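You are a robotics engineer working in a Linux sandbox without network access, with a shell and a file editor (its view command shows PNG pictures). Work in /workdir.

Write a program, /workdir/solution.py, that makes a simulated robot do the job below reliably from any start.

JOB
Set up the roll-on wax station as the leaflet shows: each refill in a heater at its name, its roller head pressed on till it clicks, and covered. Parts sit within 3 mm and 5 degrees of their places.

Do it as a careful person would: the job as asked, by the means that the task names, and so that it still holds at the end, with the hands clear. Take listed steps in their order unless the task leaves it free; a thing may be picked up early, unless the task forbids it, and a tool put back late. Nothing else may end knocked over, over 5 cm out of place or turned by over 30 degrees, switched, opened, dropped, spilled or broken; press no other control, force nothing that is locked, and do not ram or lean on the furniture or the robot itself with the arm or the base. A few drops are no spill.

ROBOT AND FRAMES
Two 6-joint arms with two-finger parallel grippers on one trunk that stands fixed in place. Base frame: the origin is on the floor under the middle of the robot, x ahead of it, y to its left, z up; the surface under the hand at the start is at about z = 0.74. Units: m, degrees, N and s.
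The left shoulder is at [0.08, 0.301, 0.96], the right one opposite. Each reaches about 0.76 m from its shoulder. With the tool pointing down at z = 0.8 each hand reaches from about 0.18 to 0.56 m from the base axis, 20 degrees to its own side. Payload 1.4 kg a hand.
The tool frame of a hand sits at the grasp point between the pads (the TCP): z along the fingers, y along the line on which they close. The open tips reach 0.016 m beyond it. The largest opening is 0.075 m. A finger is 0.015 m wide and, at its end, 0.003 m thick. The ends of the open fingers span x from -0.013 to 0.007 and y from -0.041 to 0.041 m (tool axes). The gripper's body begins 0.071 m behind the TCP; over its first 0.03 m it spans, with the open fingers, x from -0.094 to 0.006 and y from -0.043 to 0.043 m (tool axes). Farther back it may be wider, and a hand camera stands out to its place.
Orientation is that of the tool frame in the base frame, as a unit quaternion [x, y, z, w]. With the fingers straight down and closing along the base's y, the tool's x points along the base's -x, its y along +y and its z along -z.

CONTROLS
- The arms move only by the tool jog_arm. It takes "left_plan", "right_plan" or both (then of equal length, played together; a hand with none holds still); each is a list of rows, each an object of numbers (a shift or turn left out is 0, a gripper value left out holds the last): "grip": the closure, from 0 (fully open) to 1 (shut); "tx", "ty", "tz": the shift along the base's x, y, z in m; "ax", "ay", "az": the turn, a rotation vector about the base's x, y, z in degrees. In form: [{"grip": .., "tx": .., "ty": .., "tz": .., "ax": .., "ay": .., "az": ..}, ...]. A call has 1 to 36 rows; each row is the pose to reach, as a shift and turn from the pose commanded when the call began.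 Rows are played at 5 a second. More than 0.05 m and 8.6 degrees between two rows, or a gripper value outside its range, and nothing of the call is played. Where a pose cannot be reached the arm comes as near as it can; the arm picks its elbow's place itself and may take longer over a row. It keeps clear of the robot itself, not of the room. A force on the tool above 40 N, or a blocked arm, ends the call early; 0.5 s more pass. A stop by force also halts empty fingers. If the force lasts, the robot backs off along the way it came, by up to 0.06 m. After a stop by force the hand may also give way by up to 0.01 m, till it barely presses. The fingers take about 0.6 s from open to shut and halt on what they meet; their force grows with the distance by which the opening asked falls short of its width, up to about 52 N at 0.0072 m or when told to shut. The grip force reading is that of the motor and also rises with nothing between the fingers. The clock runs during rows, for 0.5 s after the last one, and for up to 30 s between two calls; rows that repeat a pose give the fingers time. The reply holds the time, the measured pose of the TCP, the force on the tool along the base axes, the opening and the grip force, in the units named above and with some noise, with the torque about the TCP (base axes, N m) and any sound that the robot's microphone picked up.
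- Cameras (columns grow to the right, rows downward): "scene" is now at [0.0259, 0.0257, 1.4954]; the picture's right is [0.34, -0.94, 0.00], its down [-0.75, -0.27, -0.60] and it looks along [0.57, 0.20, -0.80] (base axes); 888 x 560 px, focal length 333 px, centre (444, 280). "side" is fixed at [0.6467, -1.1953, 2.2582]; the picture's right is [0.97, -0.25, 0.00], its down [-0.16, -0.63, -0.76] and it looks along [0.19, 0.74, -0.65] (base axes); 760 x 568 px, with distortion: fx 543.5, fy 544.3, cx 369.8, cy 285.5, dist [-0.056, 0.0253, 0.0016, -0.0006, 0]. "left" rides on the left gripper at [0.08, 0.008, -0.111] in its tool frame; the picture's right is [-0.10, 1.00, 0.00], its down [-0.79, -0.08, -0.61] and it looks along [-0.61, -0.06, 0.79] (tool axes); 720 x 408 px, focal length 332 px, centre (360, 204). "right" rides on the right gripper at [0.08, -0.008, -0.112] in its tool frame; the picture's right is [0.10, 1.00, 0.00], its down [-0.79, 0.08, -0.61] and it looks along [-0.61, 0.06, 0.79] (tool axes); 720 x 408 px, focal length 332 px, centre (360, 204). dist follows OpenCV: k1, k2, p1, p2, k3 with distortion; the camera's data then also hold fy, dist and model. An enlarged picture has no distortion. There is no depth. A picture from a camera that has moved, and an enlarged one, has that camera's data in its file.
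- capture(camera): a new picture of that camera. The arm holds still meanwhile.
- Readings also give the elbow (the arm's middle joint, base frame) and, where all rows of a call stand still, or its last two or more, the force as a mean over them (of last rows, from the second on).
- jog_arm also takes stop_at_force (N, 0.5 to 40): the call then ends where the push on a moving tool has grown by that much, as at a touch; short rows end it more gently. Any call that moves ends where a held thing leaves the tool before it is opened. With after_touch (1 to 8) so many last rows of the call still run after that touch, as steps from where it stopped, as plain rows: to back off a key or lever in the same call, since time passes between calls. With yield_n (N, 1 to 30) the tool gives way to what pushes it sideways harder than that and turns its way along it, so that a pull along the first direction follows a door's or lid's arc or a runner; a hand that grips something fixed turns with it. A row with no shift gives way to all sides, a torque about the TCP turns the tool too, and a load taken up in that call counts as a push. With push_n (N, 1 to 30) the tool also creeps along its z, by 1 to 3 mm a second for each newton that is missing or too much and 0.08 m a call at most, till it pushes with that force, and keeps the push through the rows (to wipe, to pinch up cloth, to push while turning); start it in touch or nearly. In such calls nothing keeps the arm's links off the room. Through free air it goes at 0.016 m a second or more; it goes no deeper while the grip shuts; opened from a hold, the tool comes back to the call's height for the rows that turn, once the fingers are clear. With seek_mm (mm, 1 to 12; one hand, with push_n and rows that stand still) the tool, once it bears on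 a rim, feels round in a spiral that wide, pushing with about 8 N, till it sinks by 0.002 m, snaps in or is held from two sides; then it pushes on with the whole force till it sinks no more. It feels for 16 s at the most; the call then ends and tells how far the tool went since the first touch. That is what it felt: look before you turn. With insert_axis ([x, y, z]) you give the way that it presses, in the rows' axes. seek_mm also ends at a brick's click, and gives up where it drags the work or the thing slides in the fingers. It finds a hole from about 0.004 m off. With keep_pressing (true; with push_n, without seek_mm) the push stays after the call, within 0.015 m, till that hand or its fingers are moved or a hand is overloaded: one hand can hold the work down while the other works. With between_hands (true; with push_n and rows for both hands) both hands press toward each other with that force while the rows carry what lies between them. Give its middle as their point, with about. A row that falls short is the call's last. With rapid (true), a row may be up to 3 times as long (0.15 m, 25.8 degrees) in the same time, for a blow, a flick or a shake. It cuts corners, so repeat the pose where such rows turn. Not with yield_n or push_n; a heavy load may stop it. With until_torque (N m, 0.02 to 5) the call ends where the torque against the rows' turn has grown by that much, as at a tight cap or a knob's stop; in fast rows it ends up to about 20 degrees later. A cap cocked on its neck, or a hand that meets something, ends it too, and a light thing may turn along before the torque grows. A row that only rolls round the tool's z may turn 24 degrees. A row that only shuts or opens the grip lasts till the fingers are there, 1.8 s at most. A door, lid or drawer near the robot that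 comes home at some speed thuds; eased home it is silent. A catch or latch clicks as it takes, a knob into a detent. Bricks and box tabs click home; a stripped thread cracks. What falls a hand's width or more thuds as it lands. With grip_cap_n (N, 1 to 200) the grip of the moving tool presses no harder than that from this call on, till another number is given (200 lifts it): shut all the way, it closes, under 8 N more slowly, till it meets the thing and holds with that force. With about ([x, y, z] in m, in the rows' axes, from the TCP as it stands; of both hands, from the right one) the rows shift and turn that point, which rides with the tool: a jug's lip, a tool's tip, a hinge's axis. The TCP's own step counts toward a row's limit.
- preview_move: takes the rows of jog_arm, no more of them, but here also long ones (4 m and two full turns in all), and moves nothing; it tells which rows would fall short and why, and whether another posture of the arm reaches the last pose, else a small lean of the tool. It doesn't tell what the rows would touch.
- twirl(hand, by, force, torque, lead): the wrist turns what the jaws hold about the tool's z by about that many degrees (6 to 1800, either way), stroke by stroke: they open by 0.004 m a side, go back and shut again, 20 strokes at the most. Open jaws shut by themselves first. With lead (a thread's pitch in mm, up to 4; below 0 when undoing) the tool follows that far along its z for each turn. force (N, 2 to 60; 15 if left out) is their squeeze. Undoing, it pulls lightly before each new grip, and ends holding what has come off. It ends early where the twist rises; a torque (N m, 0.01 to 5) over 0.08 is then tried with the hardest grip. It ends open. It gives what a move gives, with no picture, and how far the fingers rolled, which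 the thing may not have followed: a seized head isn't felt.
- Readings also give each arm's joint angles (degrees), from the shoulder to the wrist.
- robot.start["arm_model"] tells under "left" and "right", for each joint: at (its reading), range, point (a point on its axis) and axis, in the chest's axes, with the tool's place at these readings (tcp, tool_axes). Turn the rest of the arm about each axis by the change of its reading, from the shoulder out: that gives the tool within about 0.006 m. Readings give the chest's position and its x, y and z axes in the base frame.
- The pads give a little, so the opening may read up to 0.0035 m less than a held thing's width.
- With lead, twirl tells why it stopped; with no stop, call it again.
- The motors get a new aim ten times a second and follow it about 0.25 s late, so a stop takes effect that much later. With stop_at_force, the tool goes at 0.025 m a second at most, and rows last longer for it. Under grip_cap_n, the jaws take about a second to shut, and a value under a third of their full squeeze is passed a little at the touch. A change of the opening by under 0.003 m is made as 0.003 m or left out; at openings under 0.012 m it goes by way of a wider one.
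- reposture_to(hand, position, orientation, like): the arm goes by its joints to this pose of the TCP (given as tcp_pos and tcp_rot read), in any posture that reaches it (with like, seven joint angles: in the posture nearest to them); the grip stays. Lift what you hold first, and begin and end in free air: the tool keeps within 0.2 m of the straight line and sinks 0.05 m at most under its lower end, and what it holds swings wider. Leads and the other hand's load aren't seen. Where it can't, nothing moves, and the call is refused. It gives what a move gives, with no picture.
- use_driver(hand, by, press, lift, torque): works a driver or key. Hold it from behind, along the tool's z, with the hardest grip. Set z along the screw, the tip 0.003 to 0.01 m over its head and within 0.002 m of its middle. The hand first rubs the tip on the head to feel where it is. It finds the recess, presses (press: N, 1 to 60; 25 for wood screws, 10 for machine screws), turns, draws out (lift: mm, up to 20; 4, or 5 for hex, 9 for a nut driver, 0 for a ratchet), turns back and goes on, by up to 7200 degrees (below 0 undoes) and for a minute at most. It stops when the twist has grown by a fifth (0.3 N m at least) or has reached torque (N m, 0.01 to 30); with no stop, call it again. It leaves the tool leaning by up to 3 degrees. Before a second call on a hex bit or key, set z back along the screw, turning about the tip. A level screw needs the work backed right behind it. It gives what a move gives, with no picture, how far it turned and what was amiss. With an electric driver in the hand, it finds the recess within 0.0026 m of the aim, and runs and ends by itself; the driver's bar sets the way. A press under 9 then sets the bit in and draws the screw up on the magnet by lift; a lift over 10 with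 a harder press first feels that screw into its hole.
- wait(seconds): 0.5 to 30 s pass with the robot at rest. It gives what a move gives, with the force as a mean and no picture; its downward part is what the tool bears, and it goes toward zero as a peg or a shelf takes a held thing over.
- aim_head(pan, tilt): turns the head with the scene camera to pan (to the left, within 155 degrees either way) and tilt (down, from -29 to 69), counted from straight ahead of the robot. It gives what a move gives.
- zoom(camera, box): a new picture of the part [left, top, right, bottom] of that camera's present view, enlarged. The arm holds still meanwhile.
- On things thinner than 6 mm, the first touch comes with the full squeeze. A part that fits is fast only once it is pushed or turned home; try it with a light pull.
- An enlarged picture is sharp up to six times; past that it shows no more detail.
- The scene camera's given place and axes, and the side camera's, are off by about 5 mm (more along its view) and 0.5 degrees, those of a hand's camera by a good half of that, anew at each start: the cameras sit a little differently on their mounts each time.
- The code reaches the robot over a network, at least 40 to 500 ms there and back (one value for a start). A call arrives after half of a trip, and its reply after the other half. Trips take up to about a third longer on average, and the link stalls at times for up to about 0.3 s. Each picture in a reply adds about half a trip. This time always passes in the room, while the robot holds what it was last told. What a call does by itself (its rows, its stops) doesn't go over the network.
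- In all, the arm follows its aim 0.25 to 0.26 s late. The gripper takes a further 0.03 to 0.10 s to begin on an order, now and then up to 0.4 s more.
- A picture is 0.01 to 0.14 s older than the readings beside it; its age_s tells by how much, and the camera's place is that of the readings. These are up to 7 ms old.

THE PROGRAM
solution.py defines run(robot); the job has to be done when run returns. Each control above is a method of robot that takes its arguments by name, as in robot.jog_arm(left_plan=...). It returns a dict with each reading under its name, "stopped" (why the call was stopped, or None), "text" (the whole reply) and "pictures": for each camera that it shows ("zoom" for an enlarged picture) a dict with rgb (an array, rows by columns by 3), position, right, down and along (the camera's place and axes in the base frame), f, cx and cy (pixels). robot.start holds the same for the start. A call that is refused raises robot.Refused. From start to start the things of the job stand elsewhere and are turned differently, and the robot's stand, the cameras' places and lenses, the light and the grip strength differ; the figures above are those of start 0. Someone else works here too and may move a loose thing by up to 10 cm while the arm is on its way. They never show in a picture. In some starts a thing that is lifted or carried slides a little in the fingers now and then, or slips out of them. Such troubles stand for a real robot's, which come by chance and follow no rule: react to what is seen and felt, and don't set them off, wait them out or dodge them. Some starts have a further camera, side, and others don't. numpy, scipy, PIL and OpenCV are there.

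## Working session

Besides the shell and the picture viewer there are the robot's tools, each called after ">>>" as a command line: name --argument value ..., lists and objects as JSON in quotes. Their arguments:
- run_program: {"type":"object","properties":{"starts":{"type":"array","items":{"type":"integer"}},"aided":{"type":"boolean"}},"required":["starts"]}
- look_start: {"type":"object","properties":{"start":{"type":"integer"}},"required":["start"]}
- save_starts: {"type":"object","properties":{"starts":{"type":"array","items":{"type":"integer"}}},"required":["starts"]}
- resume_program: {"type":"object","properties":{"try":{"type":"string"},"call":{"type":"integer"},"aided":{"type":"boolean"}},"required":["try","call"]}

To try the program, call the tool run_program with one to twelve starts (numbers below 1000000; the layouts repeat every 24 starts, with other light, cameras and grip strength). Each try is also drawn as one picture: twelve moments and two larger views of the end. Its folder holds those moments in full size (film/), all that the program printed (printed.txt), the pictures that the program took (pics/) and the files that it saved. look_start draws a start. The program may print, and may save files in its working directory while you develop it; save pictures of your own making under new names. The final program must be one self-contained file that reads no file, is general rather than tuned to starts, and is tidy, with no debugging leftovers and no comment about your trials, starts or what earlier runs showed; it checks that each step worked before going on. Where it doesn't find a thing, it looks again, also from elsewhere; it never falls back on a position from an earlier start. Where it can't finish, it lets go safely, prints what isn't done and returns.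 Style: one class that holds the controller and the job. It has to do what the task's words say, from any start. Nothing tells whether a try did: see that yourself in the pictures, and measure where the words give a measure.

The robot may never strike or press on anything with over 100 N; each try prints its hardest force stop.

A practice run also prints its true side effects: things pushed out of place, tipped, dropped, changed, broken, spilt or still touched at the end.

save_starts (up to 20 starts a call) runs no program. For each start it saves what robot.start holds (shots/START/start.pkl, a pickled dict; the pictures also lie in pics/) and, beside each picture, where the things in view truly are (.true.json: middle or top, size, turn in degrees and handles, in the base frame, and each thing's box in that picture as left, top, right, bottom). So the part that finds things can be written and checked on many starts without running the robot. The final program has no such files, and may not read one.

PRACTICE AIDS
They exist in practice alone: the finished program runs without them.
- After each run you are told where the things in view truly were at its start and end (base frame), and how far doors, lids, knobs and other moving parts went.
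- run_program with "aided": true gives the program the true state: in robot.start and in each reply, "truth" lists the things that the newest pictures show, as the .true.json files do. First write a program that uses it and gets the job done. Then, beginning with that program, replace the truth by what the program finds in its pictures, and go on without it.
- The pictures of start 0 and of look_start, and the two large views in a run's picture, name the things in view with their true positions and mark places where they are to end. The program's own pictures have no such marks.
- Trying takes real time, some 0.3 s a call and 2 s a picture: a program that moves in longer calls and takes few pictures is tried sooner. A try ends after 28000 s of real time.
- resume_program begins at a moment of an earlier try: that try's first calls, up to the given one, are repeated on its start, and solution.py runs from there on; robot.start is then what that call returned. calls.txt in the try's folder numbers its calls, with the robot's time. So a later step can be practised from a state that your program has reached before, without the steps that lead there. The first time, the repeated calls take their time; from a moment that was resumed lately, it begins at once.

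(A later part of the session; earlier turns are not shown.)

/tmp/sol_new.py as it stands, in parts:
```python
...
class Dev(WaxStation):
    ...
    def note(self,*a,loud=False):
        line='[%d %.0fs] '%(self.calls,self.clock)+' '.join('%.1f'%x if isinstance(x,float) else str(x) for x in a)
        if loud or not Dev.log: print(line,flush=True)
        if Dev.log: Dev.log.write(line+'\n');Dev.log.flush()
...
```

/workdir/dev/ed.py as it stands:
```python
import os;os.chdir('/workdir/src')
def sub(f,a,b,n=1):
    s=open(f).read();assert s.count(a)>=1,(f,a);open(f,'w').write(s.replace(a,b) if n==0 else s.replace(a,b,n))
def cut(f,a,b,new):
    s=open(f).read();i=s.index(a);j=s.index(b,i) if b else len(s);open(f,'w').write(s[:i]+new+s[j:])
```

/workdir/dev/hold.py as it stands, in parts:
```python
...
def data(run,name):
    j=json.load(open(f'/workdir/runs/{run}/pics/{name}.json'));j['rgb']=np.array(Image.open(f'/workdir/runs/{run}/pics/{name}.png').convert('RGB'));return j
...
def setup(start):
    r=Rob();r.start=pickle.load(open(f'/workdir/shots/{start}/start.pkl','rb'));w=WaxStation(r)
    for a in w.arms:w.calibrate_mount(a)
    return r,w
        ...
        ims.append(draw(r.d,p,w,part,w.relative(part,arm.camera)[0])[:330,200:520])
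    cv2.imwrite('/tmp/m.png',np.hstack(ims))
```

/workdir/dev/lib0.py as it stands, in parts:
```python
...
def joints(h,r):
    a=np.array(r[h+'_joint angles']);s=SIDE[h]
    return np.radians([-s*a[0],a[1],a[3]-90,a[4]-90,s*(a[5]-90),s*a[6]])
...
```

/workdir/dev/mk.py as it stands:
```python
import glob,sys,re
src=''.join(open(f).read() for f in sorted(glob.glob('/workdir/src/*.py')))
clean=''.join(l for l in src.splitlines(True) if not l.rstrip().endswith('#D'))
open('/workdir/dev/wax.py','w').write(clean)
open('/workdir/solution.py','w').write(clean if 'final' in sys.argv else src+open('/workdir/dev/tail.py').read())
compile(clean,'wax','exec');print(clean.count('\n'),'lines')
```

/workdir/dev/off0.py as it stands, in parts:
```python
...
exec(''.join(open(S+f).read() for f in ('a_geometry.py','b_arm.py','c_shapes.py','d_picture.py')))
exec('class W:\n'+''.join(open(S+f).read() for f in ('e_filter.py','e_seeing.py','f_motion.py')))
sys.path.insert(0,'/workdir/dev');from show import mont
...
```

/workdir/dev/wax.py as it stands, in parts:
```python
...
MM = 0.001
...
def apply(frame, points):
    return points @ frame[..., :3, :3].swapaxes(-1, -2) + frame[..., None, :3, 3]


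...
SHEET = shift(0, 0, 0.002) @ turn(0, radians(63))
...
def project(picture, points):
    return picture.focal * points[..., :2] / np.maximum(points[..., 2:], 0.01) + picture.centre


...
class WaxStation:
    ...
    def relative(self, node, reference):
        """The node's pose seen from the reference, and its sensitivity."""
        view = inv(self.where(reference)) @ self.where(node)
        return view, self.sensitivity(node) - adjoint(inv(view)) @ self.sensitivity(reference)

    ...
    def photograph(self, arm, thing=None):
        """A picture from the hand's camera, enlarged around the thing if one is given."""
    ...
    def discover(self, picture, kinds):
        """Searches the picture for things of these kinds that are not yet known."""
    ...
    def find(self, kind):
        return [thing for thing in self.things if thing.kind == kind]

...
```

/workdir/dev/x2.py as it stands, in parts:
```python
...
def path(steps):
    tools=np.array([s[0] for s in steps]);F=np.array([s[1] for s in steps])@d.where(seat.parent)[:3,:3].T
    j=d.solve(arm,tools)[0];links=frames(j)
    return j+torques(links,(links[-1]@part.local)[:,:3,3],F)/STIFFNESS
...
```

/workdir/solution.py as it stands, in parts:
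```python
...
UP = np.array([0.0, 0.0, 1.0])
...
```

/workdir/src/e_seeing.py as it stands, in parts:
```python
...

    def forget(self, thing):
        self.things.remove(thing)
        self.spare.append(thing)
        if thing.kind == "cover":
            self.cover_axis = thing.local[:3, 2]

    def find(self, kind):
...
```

```bash
cd /workdir; cat > /tmp/n.py <<'E'
__name__='x'
exec(open('/workdir/dev/hold.py').read())
import glob,os
ims=[];ls=[]
for s in range(108,120):
    R=sorted(glob.glob(f'/workdir/runs/*_start{s}'))
    if not R: print('none',s);continue
    run=os.path.basename(R[-1])
    names=sorted((os.path.basename(p)[:-4] for p in glob.glob(f'/workdir/runs/{run}/pics/*left.png') if '/000' not in p),key=lambda n:int(n.split('_')[0]))
    if not names: print('nopics',run);continue
    r,w=setup(115);arm=w.arms[0]
    ot=w.take_reading
    def tr(a,t): ot(a,t);a.command=a.joints.copy()
    w.take_reading=tr
    for n in names[:4]:
        r.d=data(run,n);p=w.photograph(arm);w.discover(p,['dock'])
        if w.find('dock'):break
    v=w.relative(w.find('dock')[0],arm.camera)[0]
    def rect(P,W,H):
        q=project(p,apply(v,np.array(P)*MM)).astype('f4')
        return cv2.warpPerspective(r.d['rgb'],cv2.getPerspectiveTransform(q,np.float32([[0,0],[W,0],[W,H],[0,H]])),(W,H),flags=cv2.INTER_CUBIC)
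    im=np.vstack([rect([[-130,0,38],[130,0,38],[130,-48,38],[-130,-48,38]],440,82),rect([[-130,-48,38],[130,-48,38],[130,-48,0],[-130,-48,0]],440,50)])
    cv2.putText(im,str(s),(2,14),0,.5,(255,0,0));ims.append(im)
while len(ims)%3:ims.append(0*ims[0])
cv2.imwrite('/tmp/m.png',np.vstack([np.hstack(ims[i:i+3]) for i in range(0,len(ims),3)])[...,::-1])
E
python3 /tmp/n.py
```

```text
nopics 056_start108
```

View /tmp/m.png

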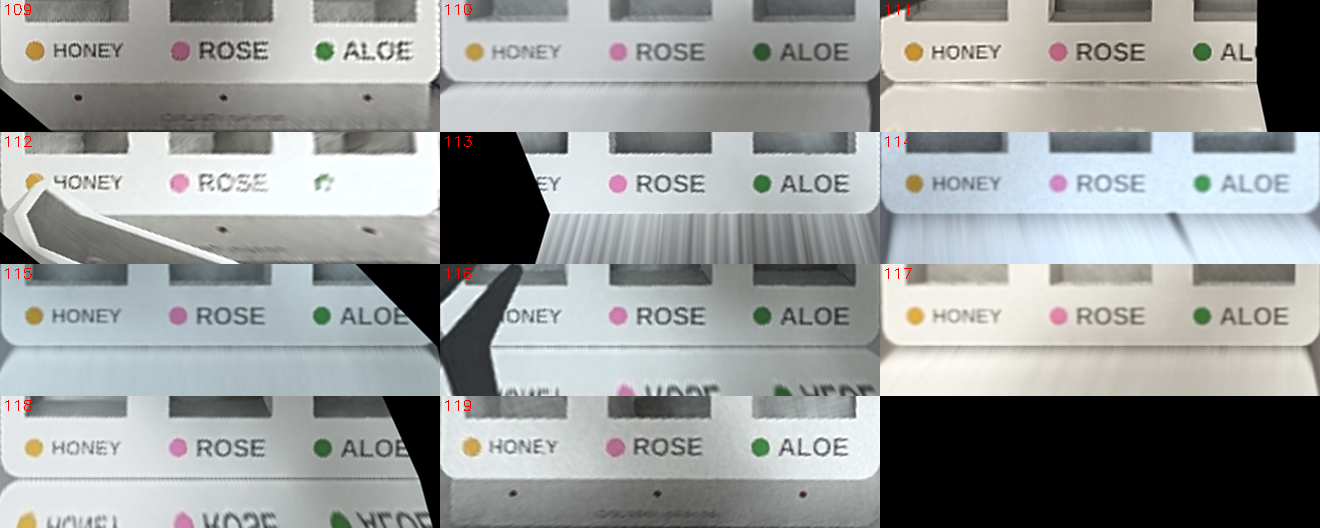

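```bash
cd /workdir; cat > /tmp/n2.py <<'E'
__name__='x'
exec(open('/workdir/dev/hold.py').read())
import glob,os
ims=[];ls=[]
for s in range(108,120):
    R=[x for x in sorted(glob.glob(f'/workdir/runs/*_start{s}')) if len(glob.glob(x+'/pics/*left.png'))>5]
    run=os.path.basename(R[-1])
    names=sorted((os.path.basename(p)[:-4] for p in glob.glob(f'/workdir/runs/{run}/pics/*t.png') if '/000' not in p),key=lambda n:int(n.split('_')[0]))
    r,w=setup(115)
    ot=w.take_reading
    def tr(a,t): ot(a,t);a.command=a.joints.copy()
    w.take_reading=tr
    for n in names[:8]:
        arm=w.arms['right' in n]
        r.d=data(run,n);p=w.photograph(arm);w.discover(p,['dock','leaflet'])
        if w.find('leaflet'):break
    if not w.find('leaflet'):print('no',s);continue
    v=w.relative(w.find('leaflet')[0],arm.camera)[0]@SHEET
    def rect(P,W,H):
        q=project(p,apply(v,np.array(P)*MM)).astype('f4')
        return cv2.warpPerspective(r.d['rgb'],cv2.getPerspectiveTransform(q,np.float32([[0,0],[W,0],[W,H],[0,H]])),(W,H),flags=cv2.INTER_CUBIC)
    im=rect([[-210,297,0],[210,297,0],[210,0,0],[-210,0,0]],400,280)
    cv2.putText(im,str(s),(2,14),0,.5,(255,0,0));ims.append(im)
while len(ims)%4:ims.append(0*ims[0])
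cv2.imwrite('/tmp/m.png',np.vstack([np.hstack(ims[i:i+4]) for i in range(0,len(ims),4)])[...,::-1])
E
python3 /tmp/n2.py
```

```text
no 108
no 111
no 113
no 119
```

View /tmp/m.png

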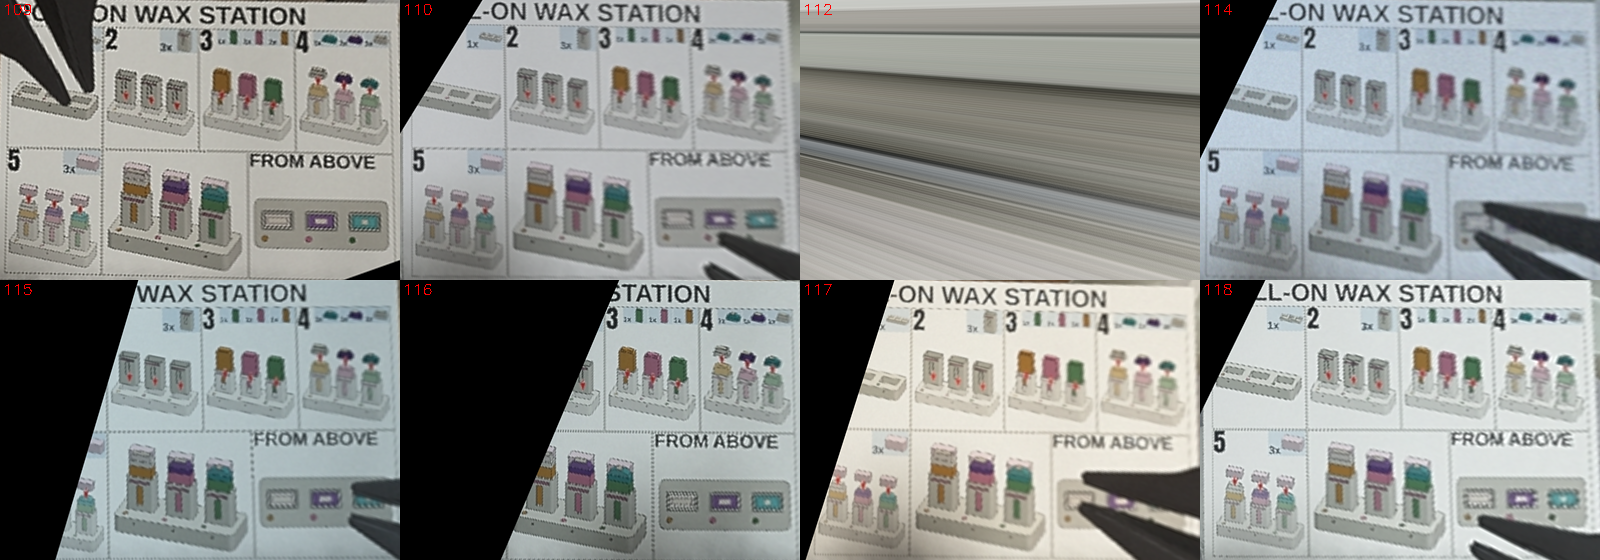

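```bash
cd /workdir; python3 - <<'E'
exec(open('dev/ed.py').read())
sub('e_seeing.py','''    def forget(self, thing):
        self.things.remove(thing)
        self.spare.append(thing)
        if thing.kind == "cover":
''','''    def forget(self, thing):
        """Drops a thing from what is known. The open face of a cover that lies flat is kept in mind."""
        self.things.remove(thing)
        self.spare.append(thing)
        if thing.kind == "cover" and abs(thing.local[2, 0]) < 0.7:
''')
E
cd /workdir; python3 dev/mk.py final; python3 /tmp/c.py | tail -6 | cut -c1-220; cat src/g_plan.py
```

```text
2040 lines
CAPTURE 020_left
    020_left [0.445 0.421 0.76 ] [0. 0. 1.] BEST up1.00 s0.94 m60 z1.4 | up1.00 s0.95 m57 z0.7 ; up1.00 s0.95 m58 z1.2 ; up1.00 s0.94 m60 z1.4 ; up1.00 s0.52 m-1 z0.4 ; up-0.02 s0.41 m-15 z0.4 ; up-0.02 s0.42 m-14 z0.3 ;
  zoom 021_zoom 3
    021_zoom [0.444 0.421 0.761] [0. 0. 1.] BEST up1.00 s0.91 m53 z0.4 | up1.00 s0.91 m52 z0.7 ; up1.00 s0.82 m43 z1.2 ; up1.00 s0.43 m-14 z0.9 ; up1.00 s0.47 m-8 z1.1 ; up0.04 s0.39 m-17 z0.4 ; up0.01 s0.41 m-15 z0.4 ; 
  zoom 022_zoom 12
after look 021_zoom [([0.374, 0.323, 0.748], np.float64(1.0)), ([0.394, 0.206, 0.747], np.float64(1.0)), ([0.445, 0.421, 0.749], np.float64(1.0))]
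    # Planning

    def strain(self, arm, tools, opening, boxes, lenient=False):
        """How awkward each of these tool poses is for want of reach or room; infinite where it cannot be taken."""
        joints, margin = self.solve(arm, tools)
        least_margin, least_gap = (radians(-4), -4 * MM) if lenient else (radians(1.5), 0)
        cost = np.full(len(tools), np.inf)
        lowest = (apply(tools, hand_balls(0)[:, :3])[..., 2] - hand_balls(0)[:, 3]).min(1)
        possible = np.flatnonzero((margin > least_margin) & (lowest > TABLE - 2 * MM))
        for first in range(0, len(possible), 200):
            some = possible[first:first + 200]
            gaps = self.clearance(arm, joints[some], opening, boxes, planned=True)
            gap, reach = gaps[:, 1:].min(1), np.degrees(margin[some])
            value = 0.1 * joints[some, 4] ** 2
            for left, wanted, weight in ((reach, 15, 1), (reach, 5, 4), (gap, 0.02, 1), (gap, 0.006, 4)):
                value += weight * np.maximum(1 - left / wanted, 0) ** 2
            cost[some] = np.where((gap > least_gap) & (gaps[:, 0] > -2 * MM), value, np.inf)
        return cost

    def rate(self, arm, holds, places, boxes, lift, spare=0.014):
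        """The cost of each hold on a part at each of these places, with the fingers opened by the spare."""
        tools = places[:, None] @ holds.tools
        cost = np.full(tools.shape[:2], np.inf)
        usable = (tools[..., 2, 2] < 0.3) & (abs(tools[..., 2, 1]) < 0.4)
        usable[usable] = self.solve(arm, (shift(0, 0, lift) @ tools)[usable])[1] > radians(2)
        for width in np.unique(holds.widths):
            some = usable & (holds.widths == width)
            cost[some] = self.strain(arm, tools[some], min(width + spare, OPENING), boxes)
        return cost + 0.4 * np.arccos(-tools[..., 2, 2].clip(-1, 1)) ** 2 + 2 * abs(tools[..., 2, 1])

    def table_grasps(self, part, places, holds=grasps):
        """For both arms, the cost of each grasp of the part at each of these places on the table."""
        tips = apply(places, holds(part.kind).tools[:, :3] @ np.r_[FINGERTIP, 1])
        depths = apply(places, part.shape.corners)[..., 2].max(1, keepdims=True) - tips[..., 2]
        lifts, boxes = np.maximum(depths + 0.015, 0.05), self.obstacles([part])
        return np.array([self.rate(arm, holds(part.kind), places, boxes, lifts) for arm in self.arms])

    def free_spots(self, part):
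        """Level places amid the boards and the dock, well away from the table's edge, to set the part down."""
        others = [thing for thing in self.things if thing is not part and thing.parent is None]
        grid = np.stack(np.meshgrid(np.arange(0.3, 0.6, 0.01), np.arange(-0.5, 0.5, 0.01), [TABLE]), -1).reshape(-1, 3)
        ground = np.vstack([apply(thing.local, thing.shape.corners) for thing in others
                            if thing.kind in ("board", "dock")])
        outline, radius = hull(ground[:, :2]), norm(part.shape.half[:2])
        inland = -(grid[:, :2] @ outline[:, :2].T + outline[:, 2]).max(1)
        level = inland > 0.01
        for spot in self.shunned:
            level &= norm(grid[:, :2] - spot, axis=1) > 0.04
        for board in self.find("board"):
            beyond = (abs(apply(inv(board.local), grid)) - board.shape.half)[:, :2].max(1)
            level &= (abs(beyond) > radius + 0.006) & ((beyond > 0) | (grid[:, 0] < board.local[0, 3] - 0.005))
            grid[beyond < 0, 2] += 2 * board.shape.half[2]
        boxes = [(thing.local @ frame, half) for thing in others if thing.kind != "board"
                 for frame, half in thing.shape.boxes]
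        room = gaps_to(boxes, grid[:, None] + 0.01 * UP).min(1)
        merit = np.minimum(room, 0.11) + np.minimum(inland, 1.5 * part.shape.half[2]) - 0.1 * abs(grid[:, 1])
        merit[~level | (room < radius + 0.02)] = -1
        spots = []
        while len(spots) < 7 and merit.max(initial=-1) > -1:
            spots.append(grid[merit.argmax()])
            merit[norm(grid - spots[-1], axis=1) < 0.08] = -1
        return spots

    def stagings(self, part):
        """Poses in which the part can be let go on the table, the index of the pose in which each ends, and its cost.

        Poses on an odd side, or just as the part lies now, cost more.
        """
        shape, leans = part.shape, [np.eye(4)]
        if shape.half[2] < shape.half[0]:
            leans += [turn(axis, radians(lean)) for axis in range(1 + bool(part.parent)) for lean in (-28, -14, 14, 28)]
        usual = [(0, roll) for roll in look_up(GRIPS, part.kind).rolls]
        sides = [(turn(axis, radians(angle)), AWKWARD * ((axis, angle) not in usual))
                 for axis, angle in sorted({*usual, *ANY_SIDE[2:]})]
        if not part.parent:
            sides.append((pose(part.local[:3, :3]), AWKWARD - 1))
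        ways = [(turn(2, yaw) @ lean, -count, 0) for yaw in radians(np.arange(0, 180, 30))
                for count, lean in enumerate(leans)]
        ways += [(turn(2, yaw) @ side, 0, cost) for yaw in radians(np.arange(0, 360, 45)) for side, cost in sides]
        turns, ends, costs = zip(*ways)
        places = resting(shape, self.free_spots(part), np.array(turns))
        return places, np.arange(len(places)) + np.resize(ends, len(places)), np.resize(costs, (len(places), 1))

    def loose_grasps(self, part, holds):
        """For both arms, the cost of each of these holds on a part where it lies."""
        sunk = -gaps_to(self.floors(), apply(part.local, part.shape.corners)[None]).min()
        return self.table_grasps(part, shift(0, 0, [max(sunk, 0)]) @ part.local, holds)[:, 0]

    def first_grasps(self, part):
        """For both arms, the cost of each grasp of the part where it is now."""
        if part.parent is None:
            return self.loose_grasps(part, grasps) + part.penalty
        apart = grasp_distances(part.kind, inv(part.local))
        return np.array([np.where((apart == apart.min()) & (arm is part.parent), 0, np.inf) for arm in self.arms])

    def last_grasps(self, seat, more_boxes=()):
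        """For both arms, the cost of each grasp with which a part is led in by the best corner and let go."""
        how, home, holds = seat.how, self.where(seat.parent) @ seat.local, grasps(seat.kind)
        ways = home @ np.array([entry(seat.parent.kind, corner).poses[::7] for corner in CORNERS])
        loose = [part for part in self.find(seat.kind) if not part.parent]
        around, every = (self.obstacles(loose + touched) + list(more_boxes) for touched in ([seat.parent], []))
        costs = []
        for arm in self.arms:
            leading = self.rate(arm, holds, ways.reshape(-1, 4, 4), around, 0, 0).reshape(*ways.shape[:2], -1)
            ending = self.rate(arm, holds, home @ shift(0, 0, [how.drop * MM]), every, (how.depth - how.drop + 25) * MM)
            costs.append((leading.max(1).min(0) + ending[0]) / 2)
        tilt = np.arccos(-holds.tools[:, 2, 2].clip(-1, 1))
        costs += 1.2 * tilt ** 2 + 10 * np.maximum(tilt - 1.35, 0) + 2.5 * np.maximum(holds.tools[:, 2, 0], 0) ** 3
        return costs + 0.2 * (holds.widths > holds.widths.min())

    def plan(self, parts, seat):
        """The best next step that brings one of the parts to the seat: straight there, or by way of the table."""
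        holds, goal = grasps(seat.kind), self.where(seat.parent) @ seat.local
        finish = self.last_grasps(seat) + seat.penalty
        starts = [self.first_grasps(part) for part in parts]
        if np.min(starts) > AWKWARD:
            step = min(map(self.fetching, parts), key=lambda each: each.cost)
            if step.cost + 2 < np.min(starts):
                return step
        direct = finish[:, None] + sum(2 * arm.misses for arm in self.arms if arm.load)
        steps = [self.cheapest(part, start, direct, goal[None], True) for part, start in zip(parts, starts)]
        detour = 1.5 + 0.7 * seat.detours
        for part, start in zip(parts, starts):
            if min(step.cost for step in steps) < 1.5 + detour + 2 * (len(steps) > len(parts)):
                break
            places, ends, oddness = self.stagings(part)
            if len(places):
                tables, onward = self.table_grasps(part, places), finish
                for _ in range(3):
                    rest = (tables + np.minimum(onward, onward[:, holds.twins])[:, None]).min((0, 2))[ends]
                    rest = rest.clip(None, 40 if part.parent else np.inf)
                    putting = tables + oddness + rest[:, None] + detour
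                    onward = np.minimum(finish, putting.min(1))
                steps.append(self.cheapest(part, start, putting, places, False))
        step = min(steps, key=lambda each: each.cost)
        if not np.isfinite(step.cost):
            seat.delay += 0.5
            for part in parts:
                part.lost = not part.parent
            raise Setback(f"no grasp brings the {seat.kind} to its place")
        return step

    def fetching(self, part):
        """A step that pinches a part askew where it cannot be grasped, and lays it down where it can."""
        holds = pinches(part.kind)
        starts = self.loose_grasps(part, pinches) + 6 * holds.skews ** 2
        hand, way = np.unravel_index(starts.argmin(), starts.shape)
        turned = turn(2, radians(np.arange(0, 360, 30))) @ pose(part.local[:3, :3])
        places = resting(part.shape, self.free_spots(part), turned)
        if np.isinf(starts.min()) or not len(places):
            return Record(cost=np.inf)
        hold = Record(tools=holds.tools[[way]], widths=holds.widths[[way]])
        ends = self.rate(self.arms[hand], hold, places, self.obstacles([part]), 0.05)[:, 0]
        ends += self.table_grasps(part, places).min((0, 2))
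        return Record(part=part, arm=self.arms[hand], cost=max(starts.min(), ends.min()), grasp=holds.tools[way],
                      width=holds.widths[way], skew=holds.skews[way], flip=np.eye(4), place=places[ends.argmin()],
                      final=False)

    def cheapest(self, part, starts, ends, places, final):
        holds = grasps(part.kind)
        total = starts[:, None] + np.array([ends, ends[..., holds.twins]])
        twin, hand, place, grasp = np.unravel_index(total.argmin(), total.shape)
        return Record(part=part, arm=self.arms[hand], cost=total.min(), grasp=holds.tools[grasp],
                      width=holds.widths[grasp], skew=0, flip=turn(2, np.pi * twin), place=places[place], final=final)
```

```bash
cd /workdir; python3 - <<'E'
exec(open('dev/ed.py').read())
sub('e_seeing.py','''        if thing.kind == "cover" and abs(thing.local[2, 0]) < 0.7:
            self.cover_axis = thing.local[:3, 2]
''','''        if thing.kind == "cover":
            self.cover_axis = thing.local[:3, 2] if abs(thing.local[2, 0]) < 0.7 else UP
''')
E
cd /workdir; python3 dev/mk.py final; python3 /tmp/c.py | tail -1 | cut -c1-220; awk 'length>120' solution.py; grep -c "#D\|note(" solution.py; diff solution.py dev/bak/final_063.py; cp solution.py dev/bak/final_064.py; mkdir -p dev/bak/ctx14; cp src/* dev/bak/ctx14/; df -h /workdir | tail -1
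```

```text
2040 lines
after look 021_zoom [([0.374, 0.323, 0.748], np.float64(1.0)), ([0.394, 0.206, 0.747], np.float64(1.0)), ([0.445, 0.421, 0.749], np.float64(1.0))]
0
1130d1129
<         """Drops a thing from what is known. The open face of a cover that lies flat is kept in mind."""
1134c1133
<             self.cover_axis = thing.local[:3, 2] if abs(thing.local[2, 0]) < 0.7 else UP
---
>             self.cover_axis = thing.local[:3, 2]
/dev/vda        252G   24G   59G  29% /
```

>>> run_program --starts '[133,134,135,136,137,139]'

```text
start 133: the program ran to its end; ended at 910 s after 517 calls; force stops 0; side effects: none; picture: runs/066_start133/film.png
truly, at the start (base frame, m): wax heater dock middle [0.518, 0.032, 0.759], turned -89.0 degrees; heater sleeve middle [0.504, 0.376, 0.798], turned 174.0 degrees; honey wax refill middle [0.594, -0.175, 0.807], turned -86.0 degrees; roller cover middle [0.44, 0.466, 0.757], turned 156.0 degrees; heater sleeve middle [0.606, 0.427, 0.798], turned 130.0 degrees; rose wax refill middle [0.6, -0.26, 0.807], turned -86.0 degrees; roller cover middle [0.531, 0.315, 0.76], turned 122.0 degrees; heater sleeve middle [0.437, 0.246, 0.798], turned 127.0 degrees; aloe wax refill middle [0.605, -0.345, 0.807], turned -86.0 degrees; roller cover middle [0.552, 0.236, 0.76], turned 97.0 degrees; wide roller head middle [0.425, -0.328, 0.753], turned -90.0 degrees; medium roller head middle [0.465, -0.199, 0.759], turned 27.0 degrees; narrow roller head middle [0.409, -0.245, 0.753], turned -137.0 degrees; right wax station board middle [0.545, -0.264, 0.748], turned -86.0 degrees; left wax station board middle [0.534, 0.329, 0.744], turned -82.0 degrees
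truly, at the end (base frame, m): wax heater dock middle [0.517, 0.033, 0.759], turned -89.0 degrees; heater sleeve middle [0.523, 0.032, 0.804], turned 91.0 degrees; honey wax refill middle [0.522, 0.119, 0.825], turned -89.0 degrees; roller cover middle [0.522, 0.119, 0.902], turned 91.0 degrees; heater sleeve middle [0.521, 0.118, 0.804], turned 91.0 degrees; rose wax refill middle [0.522, 0.031, 0.825], turned -89.0 degrees; roller cover middle [0.523, 0.031, 0.902], turned 91.0 degrees; heater sleeve middle [0.524, -0.053, 0.804], turned 91.0 degrees; aloe wax refill middle [0.524, -0.053, 0.825], turned -89.0 degrees; roller cover middle [0.523, -0.054, 0.902], turned 92.0 degrees; wide roller head middle [0.522, 0.119, 0.893], turned 91.0 degrees; medium roller head middle [0.522, 0.031, 0.893], turned 90.0 degrees; narrow roller head middle [0.523, -0.053, 0.893], turned 91.0 degrees; left wax station board middle [0.534, 0.329, 0.744], turned -82.0 degrees; right wax station board middle [0.543, -0.264, 0.748], turned -86.0 degrees
truly, parts that move: nail bar stool seat turns from 0 (shut) to 360 (open) degrees: 0 at the start, 0 to 0 on the way, 0 at the end

start 134: the program ran to its end; ended at 823 s after 492 calls; force stops 0; side effects: none; picture: runs/066_start134/film.png
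truly, at the start (base frame, m): wax heater dock middle [0.495, -0.11, 0.759], turned 91.0 degrees; heater sleeve middle [0.599, 0.266, 0.798], turned -79.0 degrees; honey wax refill middle [0.476, -0.32, 0.807], turned 73.0 degrees; roller cover middle [0.45, 0.3, 0.76], turned 149.0 degrees; heater sleeve middle [0.5, 0.131, 0.798], turned -72.0 degrees; rose wax refill middle [0.537, -0.41, 0.807], turned -90.0 degrees; roller cover middle [0.354, 0.175, 0.757], turned 175.0 degrees; heater sleeve middle [0.379, 0.243, 0.798], turned -107.0 degrees; aloe wax refill middle [0.495, -0.5, 0.807], turned 109.0 degrees; roller cover middle [0.355, 0.117, 0.758], turned 119.0 degrees; wide roller head middle [0.345, -0.525, 0.753], turned -41.0 degrees; medium roller head middle [0.377, -0.385, 0.759], turned 171.0 degrees; narrow roller head middle [0.432, -0.41, 0.763], turned -90.0 degrees; left wax station board middle [0.482, 0.176, 0.744], turned -92.0 degrees; right wax station board middle [0.482, -0.41, 0.748], turned -90.0 degrees
truly, at the end (base frame, m): wax heater dock middle [0.495, -0.11, 0.759], turned 91.0 degrees; heater sleeve middle [0.487, -0.026, 0.804], turned -89.0 degrees; honey wax refill middle [0.49, -0.196, 0.825], turned 91.0 degrees; roller cover middle [0.487, -0.026, 0.902], turned 92.0 degrees; heater sleeve middle [0.49, -0.196, 0.804], turned -88.0 degrees; rose wax refill middle [0.488, -0.109, 0.825], turned 91.0 degrees; roller cover middle [0.489, -0.109, 0.902], turned -89.0 degrees; heater sleeve middle [0.488, -0.11, 0.804], turned -89.0 degrees; aloe wax refill middle [0.486, -0.026, 0.825], turned 91.0 degrees; roller cover middle [0.49, -0.196, 0.902], turned 91.0 degrees; wide roller head middle [0.49, -0.196, 0.893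], turned 91.0 degrees; medium roller head middle [0.488, -0.109, 0.893], turned -88.0 degrees; narrow roller head middle [0.487, -0.026, 0.893], turned -88.0 degrees; right wax station board middle [0.482, -0.41, 0.748], turned -90.0 degrees; left wax station board middle [0.482, 0.176, 0.744], turned -92.0 degrees

start 135: the program ran to its end; ended at 1371 s after 615 calls; force stops 0; side effects: none; picture: runs/066_start135/film.png
truly, at the start (base frame, m): wax heater dock middle [0.485, -0.005, 0.759], turned 31.0 degrees; heater sleeve middle [0.64, 0.347, 0.798], turned 85.0 degrees; honey wax refill middle [0.579, -0.222, 0.807], turned -89.0 degrees; roller cover middle [0.416, 0.403, 0.757], turned 26.0 degrees; heater sleeve middle [0.341, 0.26, 0.757], turned -72.0 degrees; rose wax refill middle [0.579, -0.307, 0.807], turned -89.0 degrees; roller cover middle [0.558, 0.257, 0.76], turned 128.0 degrees; heater sleeve middle [0.573, 0.368, 0.798], turned -37.0 degrees; aloe wax refill middle [0.536, -0.385, 0.807], turned 74.0 degrees; roller cover middle [0.408, 0.168, 0.756], turned 104.0 degrees; wide roller head middle [0.46, -0.414, 0.759], turned -172.0 degrees; medium roller head middle [0.474, -0.223, 0.763], turned -89.0 degrees; narrow roller head middle [0.431, -0.283, 0.759], turned 96.0 degrees; right wax station board middle [0.524, -0.307, 0.748], turned -89.0 degrees
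truly, at the end (base frame, m): wax heater dock middle [0.485, -0.005, 0.759], turned 31.0 degrees; heater sleeve middle [0.483, 0.001, 0.804], turned 31.0 degrees; honey wax refill middle [0.41, -0.044, 0.825], turned -148.0 degrees; roller cover middle [0.483, 0.0, 0.902], turned -150.0 degrees; heater sleeve middle [0.41, -0.044, 0.804], turned 31.0 degrees; rose wax refill middle [0.483, 0.001, 0.825], turned -150.0 degrees; roller cover middle [0.554, 0.044, 0.902], turned 30.0 degrees; heater sleeve middle [0.554, 0.044, 0.804], turned 31.0 degrees; aloe wax refill middle [0.554, 0.044, 0.825], turned 31.0 degrees; roller cover middle [0.409, -0.044, 0.902], turned -148.0 degrees; wide roller head middle [0.41, -0.044, 0.893], turned -148.0 degrees; medium roller head middle [0.483, 0.001, 0.893], turned 30.0 degrees; narrow roller head middle [0.554, 0.044, 0.893], turned 31.0 degrees; right wax station board middle [0.524, -0.307, 0.748], turned -89.0 degrees; left wax station board middle [0.541, 0.281, 0.744], turned -94.0 degrees
truly, parts that move: pink mailer front wall turns from 90 (shut) to 0 (open) degrees: 0 at the start, 0 to 0 on the way, 0 at the end; pink mailer right front ear turns from 90 (shut) to 0 (open) degrees: -0 at the start, -0 to -0 on the way, -0 at the end

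start 136: the program ran to its end; ended at 903 s after 477 calls; force stops 0; side effects: none; picture: runs/066_start136/film.png
truly, at the start (base frame, m): wax heater dock middle [0.57, -0.071, 0.759], turned -125.0 degrees; heater sleeve middle [0.414, 0.338, 0.798], turned -70.0 degrees; honey wax refill middle [0.522, -0.32, 0.807], turned 179.0 degrees; roller cover middle [0.476, 0.342, 0.76], turned -99.0 degrees; heater sleeve middle [0.551, 0.314, 0.798], turned 138.0 degrees; rose wax refill middle [0.537, -0.394, 0.807], turned -157.0 degrees; roller cover middle [0.402, 0.264, 0.76], turned -39.0 degrees; heater sleeve middle [0.561, 0.129, 0.798], turned 19.0 degrees; aloe wax refill middle [0.584, -0.465, 0.807], turned -96.0 degrees; roller cover middle [0.408, 0.197, 0.76], turned -33.0 degrees; wide roller head middle [0.479, -0.455, 0.763], turned -96.0 degrees; medium roller head middle [0.436, -0.335, 0.759], turned 12.0 degrees; narrow roller head middle [0.424, -0.422, 0.759], turned 11.0 degrees; left wax station board middle [0.511, 0.25, 0.744], turned -99.0 degrees; right wax station board middle [0.537, -0.375, 0.748], turned -96.0 degrees
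truly, at the end (base frame, m): wax heater dock middle [0.568, -0.072, 0.759], turned -125.0 degrees; heater sleeve middle [0.621, -0.006, 0.804], turned -125.0 degrees; honey wax refill middle [0.621, -0.007, 0.825], turned -125.0 degrees; roller cover middle [0.621, -0.007, 0.902], turned -124.0 degrees; heater sleeve middle [0.524, -0.146, 0.804], turned 55.0 degrees; rose wax refill middle [0.573, -0.075, 0.825], turned -124.0 degrees; roller cover middle [0.523, -0.147, 0.903], turned -126.0 degrees; heater sleeve middle [0.573, -0.076, 0.804], turned 56.0 degrees; aloe wax refill middle [0.524, -0.146, 0.825], turned -125.0 degrees; roller cover middle [0.573, -0.075, 0.902], turned -124.0 degrees; wide roller head middle [0.621, -0.007, 0.893], turned 56.0 degrees; medium roller head middle [0.573, -0.075, 0.893], turned -124.0 degrees; narrow roller head middle [0.523, -0.146, 0.894], turned -125.0 degrees; right wax station board middle [0.537, -0.375, 0.748], turned -96.0 degrees; left wax station board middle [0.511, 0.25, 0.744], turned -99.0 degrees
truly, parts that move: nail bar stool seat turns from 0 (shut) to 360 (open) degrees: 0 at the start, 0 to 0 on the way, 0 at the end

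start 137: the program ran to its end; ended at 1014 s after 532 calls; force stops 0; side effects: none; picture: runs/066_start137/film.png
truly, at the start (base frame, m): wax heater dock middle [0.496, 0.031, 0.759], turned -173.0 degrees; heater sleeve middle [0.545, 0.456, 0.798], turned -140.0 degrees; honey wax refill middle [0.541, -0.181, 0.807], turned -92.0 degrees; roller cover middle [0.412, 0.444, 0.76], turned -85.0 degrees; heater sleeve middle [0.606, 0.32, 0.798], turned -81.0 degrees; rose wax refill middle [0.48, -0.26, 0.807], turned -117.0 degrees; roller cover middle [0.423, 0.354, 0.76], turned -175.0 degrees; heater sleeve middle [0.305, 0.312, 0.757], turned -123.0 degrees; aloe wax refill middle [0.474, -0.348, 0.807], turned 86.0 degrees; roller cover middle [0.443, 0.235, 0.76], turned 140.0 degrees; wide roller head middle [0.429, -0.346, 0.763], turned -92.0 degrees; medium roller head middle [0.415, -0.166, 0.759], turned -161.0 degrees; narrow roller head middle [0.346, -0.291, 0.753], turned 167.0 degrees; left wax station board middle [0.497, 0.337, 0.744], turned -97.0 degrees; right wax station board middle [0.482, -0.264, 0.748], turned -92.0 degrees
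truly, at the end (base frame, m): wax heater dock middle [0.496, 0.031, 0.759], turned -172.0 degrees; heater sleeve middle [0.58, 0.036, 0.804], turned -173.0 degrees; honey wax refill middle [0.58, 0.037, 0.825], turned -173.0 degrees; roller cover middle [0.58, 0.036, 0.902], turned -173.0 degrees; heater sleeve middle [0.497, 0.025, 0.804], turned -173.0 degrees; rose wax refill middle [0.498, 0.025, 0.825], turned -173.0 degrees; roller cover middle [0.413, 0.015, 0.902], turned -172.0 degrees; heater sleeve middle [0.413, 0.015, 0.804], turned -172.0 degrees; aloe wax refill middle [0.413, 0.015, 0.825], turned 8.0 degrees; roller cover middle [0.498, 0.025, 0.902], turned -172.0 degrees; wide roller head middle [0.58, 0.037, 0.893], turned 7.0 degrees; medium roller head middle [0.498, 0.025, 0.893], turned -172.0 degrees; narrow roller head middle [0.413, 0.015, 0.893], turned 8.0 degrees; left wax station board middle [0.497, 0.337, 0.744], turned -97.0 degrees; right wax station board middle [0.482, -0.264, 0.748], turned -93.0 degrees

start 139: the program ran to its end; ended at 957 s after 523 calls; force stops 0; side effects: none; picture: runs/066_start139/film.png
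truly, at the start (base frame, m): wax heater dock middle [0.488, 0.04, 0.759], turned -16.0 degrees; heater sleeve middle [0.548, 0.347, 0.798], turned 14.0 degrees; honey wax refill middle [0.54, -0.191, 0.807], turned -90.0 degrees; roller cover middle [0.446, 0.417, 0.76], turned -77.0 degrees; heater sleeve middle [0.47, 0.299, 0.798], turned -64.0 degrees; rose wax refill middle [0.54, -0.276, 0.807], turned -90.0 degrees; roller cover middle [0.376, 0.32, 0.76], turned 27.0 degrees; heater sleeve middle [0.494, 0.206, 0.798], turned -67.0 degrees; aloe wax refill middle [0.539, -0.361, 0.807], turned -90.0 degrees; roller cover middle [0.397, 0.203, 0.76], turned -116.0 degrees; wide roller head middle [0.332, -0.337, 0.751], turned -64.0 degrees; medium roller head middle [0.456, -0.224, 0.759], turned 150.0 degrees; narrow roller head middle [0.436, -0.302, 0.759], turned -64.0 degrees; left wax station board middle [0.463, 0.317, 0.744], turned -89.0 degrees; right wax station board middle [0.485, -0.276, 0.748], turned -90.0 degrees; pink mailer right front ear middle [0.368, -0.045, 0.576], turned to -0.0 degrees (shut 90.0, open 0.0)
truly, at the end (base frame, m): wax heater dock middle [0.488, 0.04, 0.759], turned -16.0 degrees; heater sleeve middle [0.572, 0.022, 0.804], turned -15.0 degrees; honey wax refill middle [0.408, 0.07, 0.825], turned -15.0 degrees; roller cover middle [0.408, 0.069, 0.902], turned -14.0 degrees; heater sleeve middle [0.49, 0.046, 0.804], turned -15.0 degrees; rose wax refill middle [0.49, 0.045, 0.825], turned -15.0 degrees; roller cover middle [0.572, 0.023, 0.902], turned -16.0 degrees; heater sleeve middle [0.408, 0.069, 0.804], turned -15.0 degrees; aloe wax refill middle [0.572, 0.022, 0.825], turned -15.0 degrees; roller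 cover middle [0.491, 0.045, 0.902], turned -14.0 degrees; wide roller head middle [0.408, 0.07, 0.893], turned -14.0 degrees; medium roller head middle [0.49, 0.045, 0.893], turned 165.0 degrees; narrow roller head middle [0.572, 0.022, 0.893], turned 164.0 degrees; left wax station board middle [0.463, 0.317, 0.744], turned -89.0 degrees; right wax station board middle [0.485, -0.276, 0.748], turned -90.0 degrees
truly, parts that move: pink mailer right front ear turns from 90 (shut) to 0 (open) degrees: -0 at the start, -0 to -0 on the way, -0 at the end
```

```bash
cd /workdir; cat > dev/tol2.py <<'E'
import numpy as np,sys
# line: start | dock x y yaw | 12 parts (x y z yaw in mm/deg), order as reported
names='S H C S R C S A C w m n'.split();Z=dict(S=804,H=825,R=825,A=825,C=902,w=893,m=893,n=893);B=dict(H=0,R=1,A=2,w=0,m=1,n=2)
for l in sys.stdin:
    if not l.strip():continue
    s,d,p=l.split('|');x,y,a=map(float,d.split());P=np.array(p.replace(',',' ').split(),float).reshape(12,4);c,sn=np.cos(np.radians(a)),np.sin(np.radians(a))
    bays=np.array([[x+c*b-sn*6,y+sn*b+c*6] for b in(-85,0,85)]);E=[];used={'S':[],'C':[]};ok=True
    for n,q in zip(names,P):
        b=np.linalg.norm(bays-q[:2],axis=1).argmin();ok&=B.get(n,b)==b;used.get(n,[]).append(b)
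        E.append((np.linalg.norm(np.r_[bays[b]-q[:2],q[2]-Z[n]]),abs((q[3]-a+90)%180-90)))
    print(s,'bays ok' if ok and all(sorted(v)==[0,1,2] for v in used.values()) else 'WRONG BAY','max %.1f mm %.0f deg'%tuple(np.max(E,0)))
E
python3 dev/tol2.py <<'E'
133|517 33 -89|523 32 804 91,522 119 825 -89,522 119 902 91,521 118 804 91,522 31 825 -89,523 31 902 91,524 -53 804 91,524 -53 825 -89,523 -54 902 92,522 119 893 91,522 31 893 90,523 -53 893 91
134|495 -110 91|487 -26 804 -89,490 -196 825 91,487 -26 902 92,490 -196 804 -88,488 -109 825 91,489 -109 902 -89,488 -110 804 -89,486 -26 825 91,490 -196 902 91,490 -196 893 91,488 -109 893 -88,487 -26 893 -88
135|485 -5 31|483 1 804 31,410 -44 825 -148,483 0 902 -150,410 -44 804 31,483 1 825 -150,554 44 902 30,554 44 804 31,554 44 825 31,409 -44 902 -148,410 -44 893 -148,483 1 893 30,554 44 893 31
136|568 -72 -125|621 -6 804 -125,621 -7 825 -125,621 -7 902 -124,524 -146 804 55,573 -75 825 -124,523 -147 903 -126,573 -76 804 56,524 -146 825 -125,573 -75 902 -124,621 -7 893 56,573 -75 893 -124,523 -146 894 -125
137|496 31 -172|580 36 804 -173,580 37 825 -173,580 36 902 -173,497 25 804 -173,498 25 825 -173,413 15 902 -172,413 15 804 -172,413 15 825 8,498 25 902 -172,580 37 893 7,498 25 893 -172,413 15 893 8
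139|488 40 -16|572 22 804 -15,408 70 825 -15,408 69 902 -14,490 46 804 -15,490 45 825 -15,572 23 902 -16,408 69 804 -15,572 22 825 -15,491 45 902 -14,408 70 893 -14,490 45 893 165,572 22 893 164
E
for s in 133 134 135 136 137 139; do echo $s $(grep -c reposture runs/066_start$s/calls.txt) $(wc -c < runs/066_start$s/printed.txt); done
```

```text
133 bays ok max 2.6 mm 1 deg
134 bays ok max 1.8 mm 1 deg
135 bays ok max 1.4 mm 1 deg
136 bays ok max 2.5 mm 1 deg
137 bays ok max 1.8 mm 1 deg
139 bays ok max 1.5 mm 2 deg
133 1 0
134 2 0
135 0 0
136 0 0
137 0 0
139 0 0
```

View /workdir/runs/066_start135/film.png

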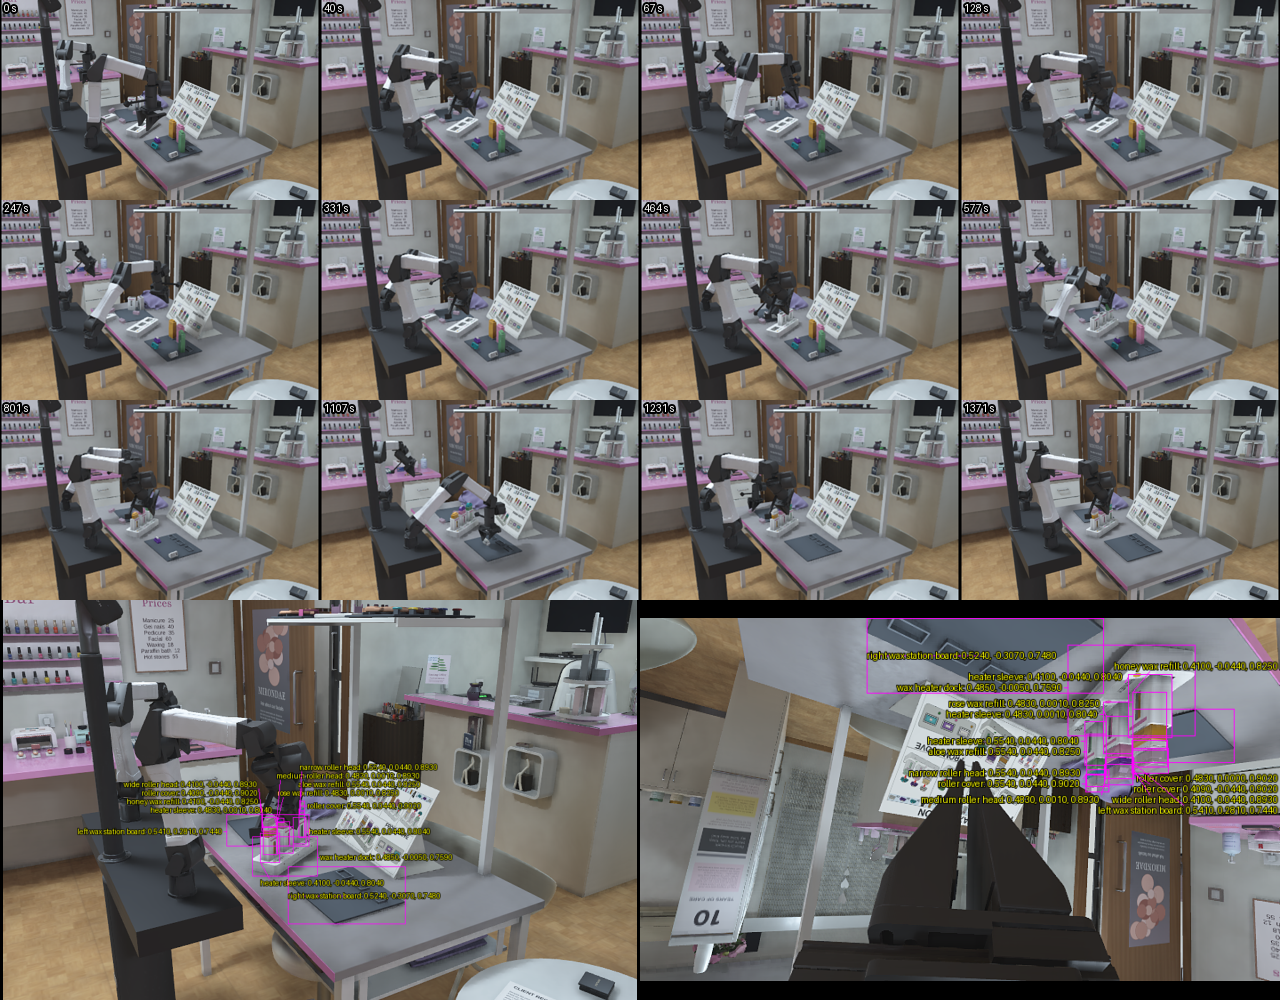

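```bash
cd /workdir; for s in 133 134; do echo == $s; grep -n -B7 reposture runs/066_start$s/calls.txt | cut -c1-160; done; cat dev/sheet.py | head -20
```

```text
== 133
221-221 371.4 s jog_arm
222-222 373.1 s jog_arm
223-223 378.0 s jog_arm
224-224 378.2 s capture
225-225 378.9 s zoom
226-226 383.8 s jog_arm
227-227 384.7 s jog_arm
228:228 385.6 s reposture_to
== 134
170-170 303.9 s jog_arm
171-171 305.5 s jog_arm
172-172 309.7 s jog_arm
173-173 309.7 s capture
174-174 310.4 s zoom
175-175 313.7 s jog_arm
176-176 314.5 s jog_arm
177:177 315.3 s reposture_to
--
388-388 653.2 s jog_arm
389-389 654.8 s jog_arm
390-390 657.0 s jog_arm
391-391 658.4 s jog_arm
392-392 660.0 s jog_arm
393-393 664.8 s jog_arm
394-394 665.6 s jog_arm
395:395 666.4 s reposture_to
import glob,os,sys,json,cv2,numpy as np
d,a,b,step=sys.argv[1],int(sys.argv[2]),int(sys.argv[3]),int(sys.argv[4]);W=int(sys.argv[5]) if len(sys.argv)>5 else 200
calls=[l.split() for l in open(d+'/calls.txt')]
pc=[c for c in calls if c[3] in('capture','zoom')]
pics=sorted((p for p in glob.glob(d+'/pics/*.png') if not os.path.basename(p).startswith('000')),key=lambda p:int(os.path.basename(p).split('_')[0]))
ims=[]
for c,p in [x for x in zip(pc,pics) if a<=int(x[0][0])<=b and (x[0][3]=='capture' or len(sys.argv)>6)][::step]:
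    im=cv2.resize(cv2.imread(p),(W,W*408//720),interpolation=cv2.INTER_AREA);t=c[0]+os.path.basename(p).split('_')[1][0]
    cv2.putText(im,t,(2,im.shape[0]-4),0,.45,(0,0,0),3);cv2.putText(im,t,(2,im.shape[0]-4),0,.45,(0,255,255),1);ims.append(im)
n=2000//W;ims+=[ims[0]*0]*(-len(ims)%n)
cv2.imwrite('/tmp/m.png',np.vstack([np.hstack(ims[i:i+n]) for i in range(0,len(ims),n)]));print(len(ims))
```

```bash
cd /workdir; python3 dev/sheet.py runs/066_start133 205 245 1 250 z; cp /tmp/m.png /tmp/a.png; python3 dev/sheet.py runs/066_start134 158 190 1 250 z; cp /tmp/m.png /tmp/b.png; python3 dev/sheet.py runs/066_start134 370 410 1 250 z; python3 -c "
import cv2,numpy as np
cv2.imwrite('/tmp/m.png',np.vstack([cv2.imread(f'/tmp/{x}.png') for x in 'abm']))"
```

```text
16
16
8
```

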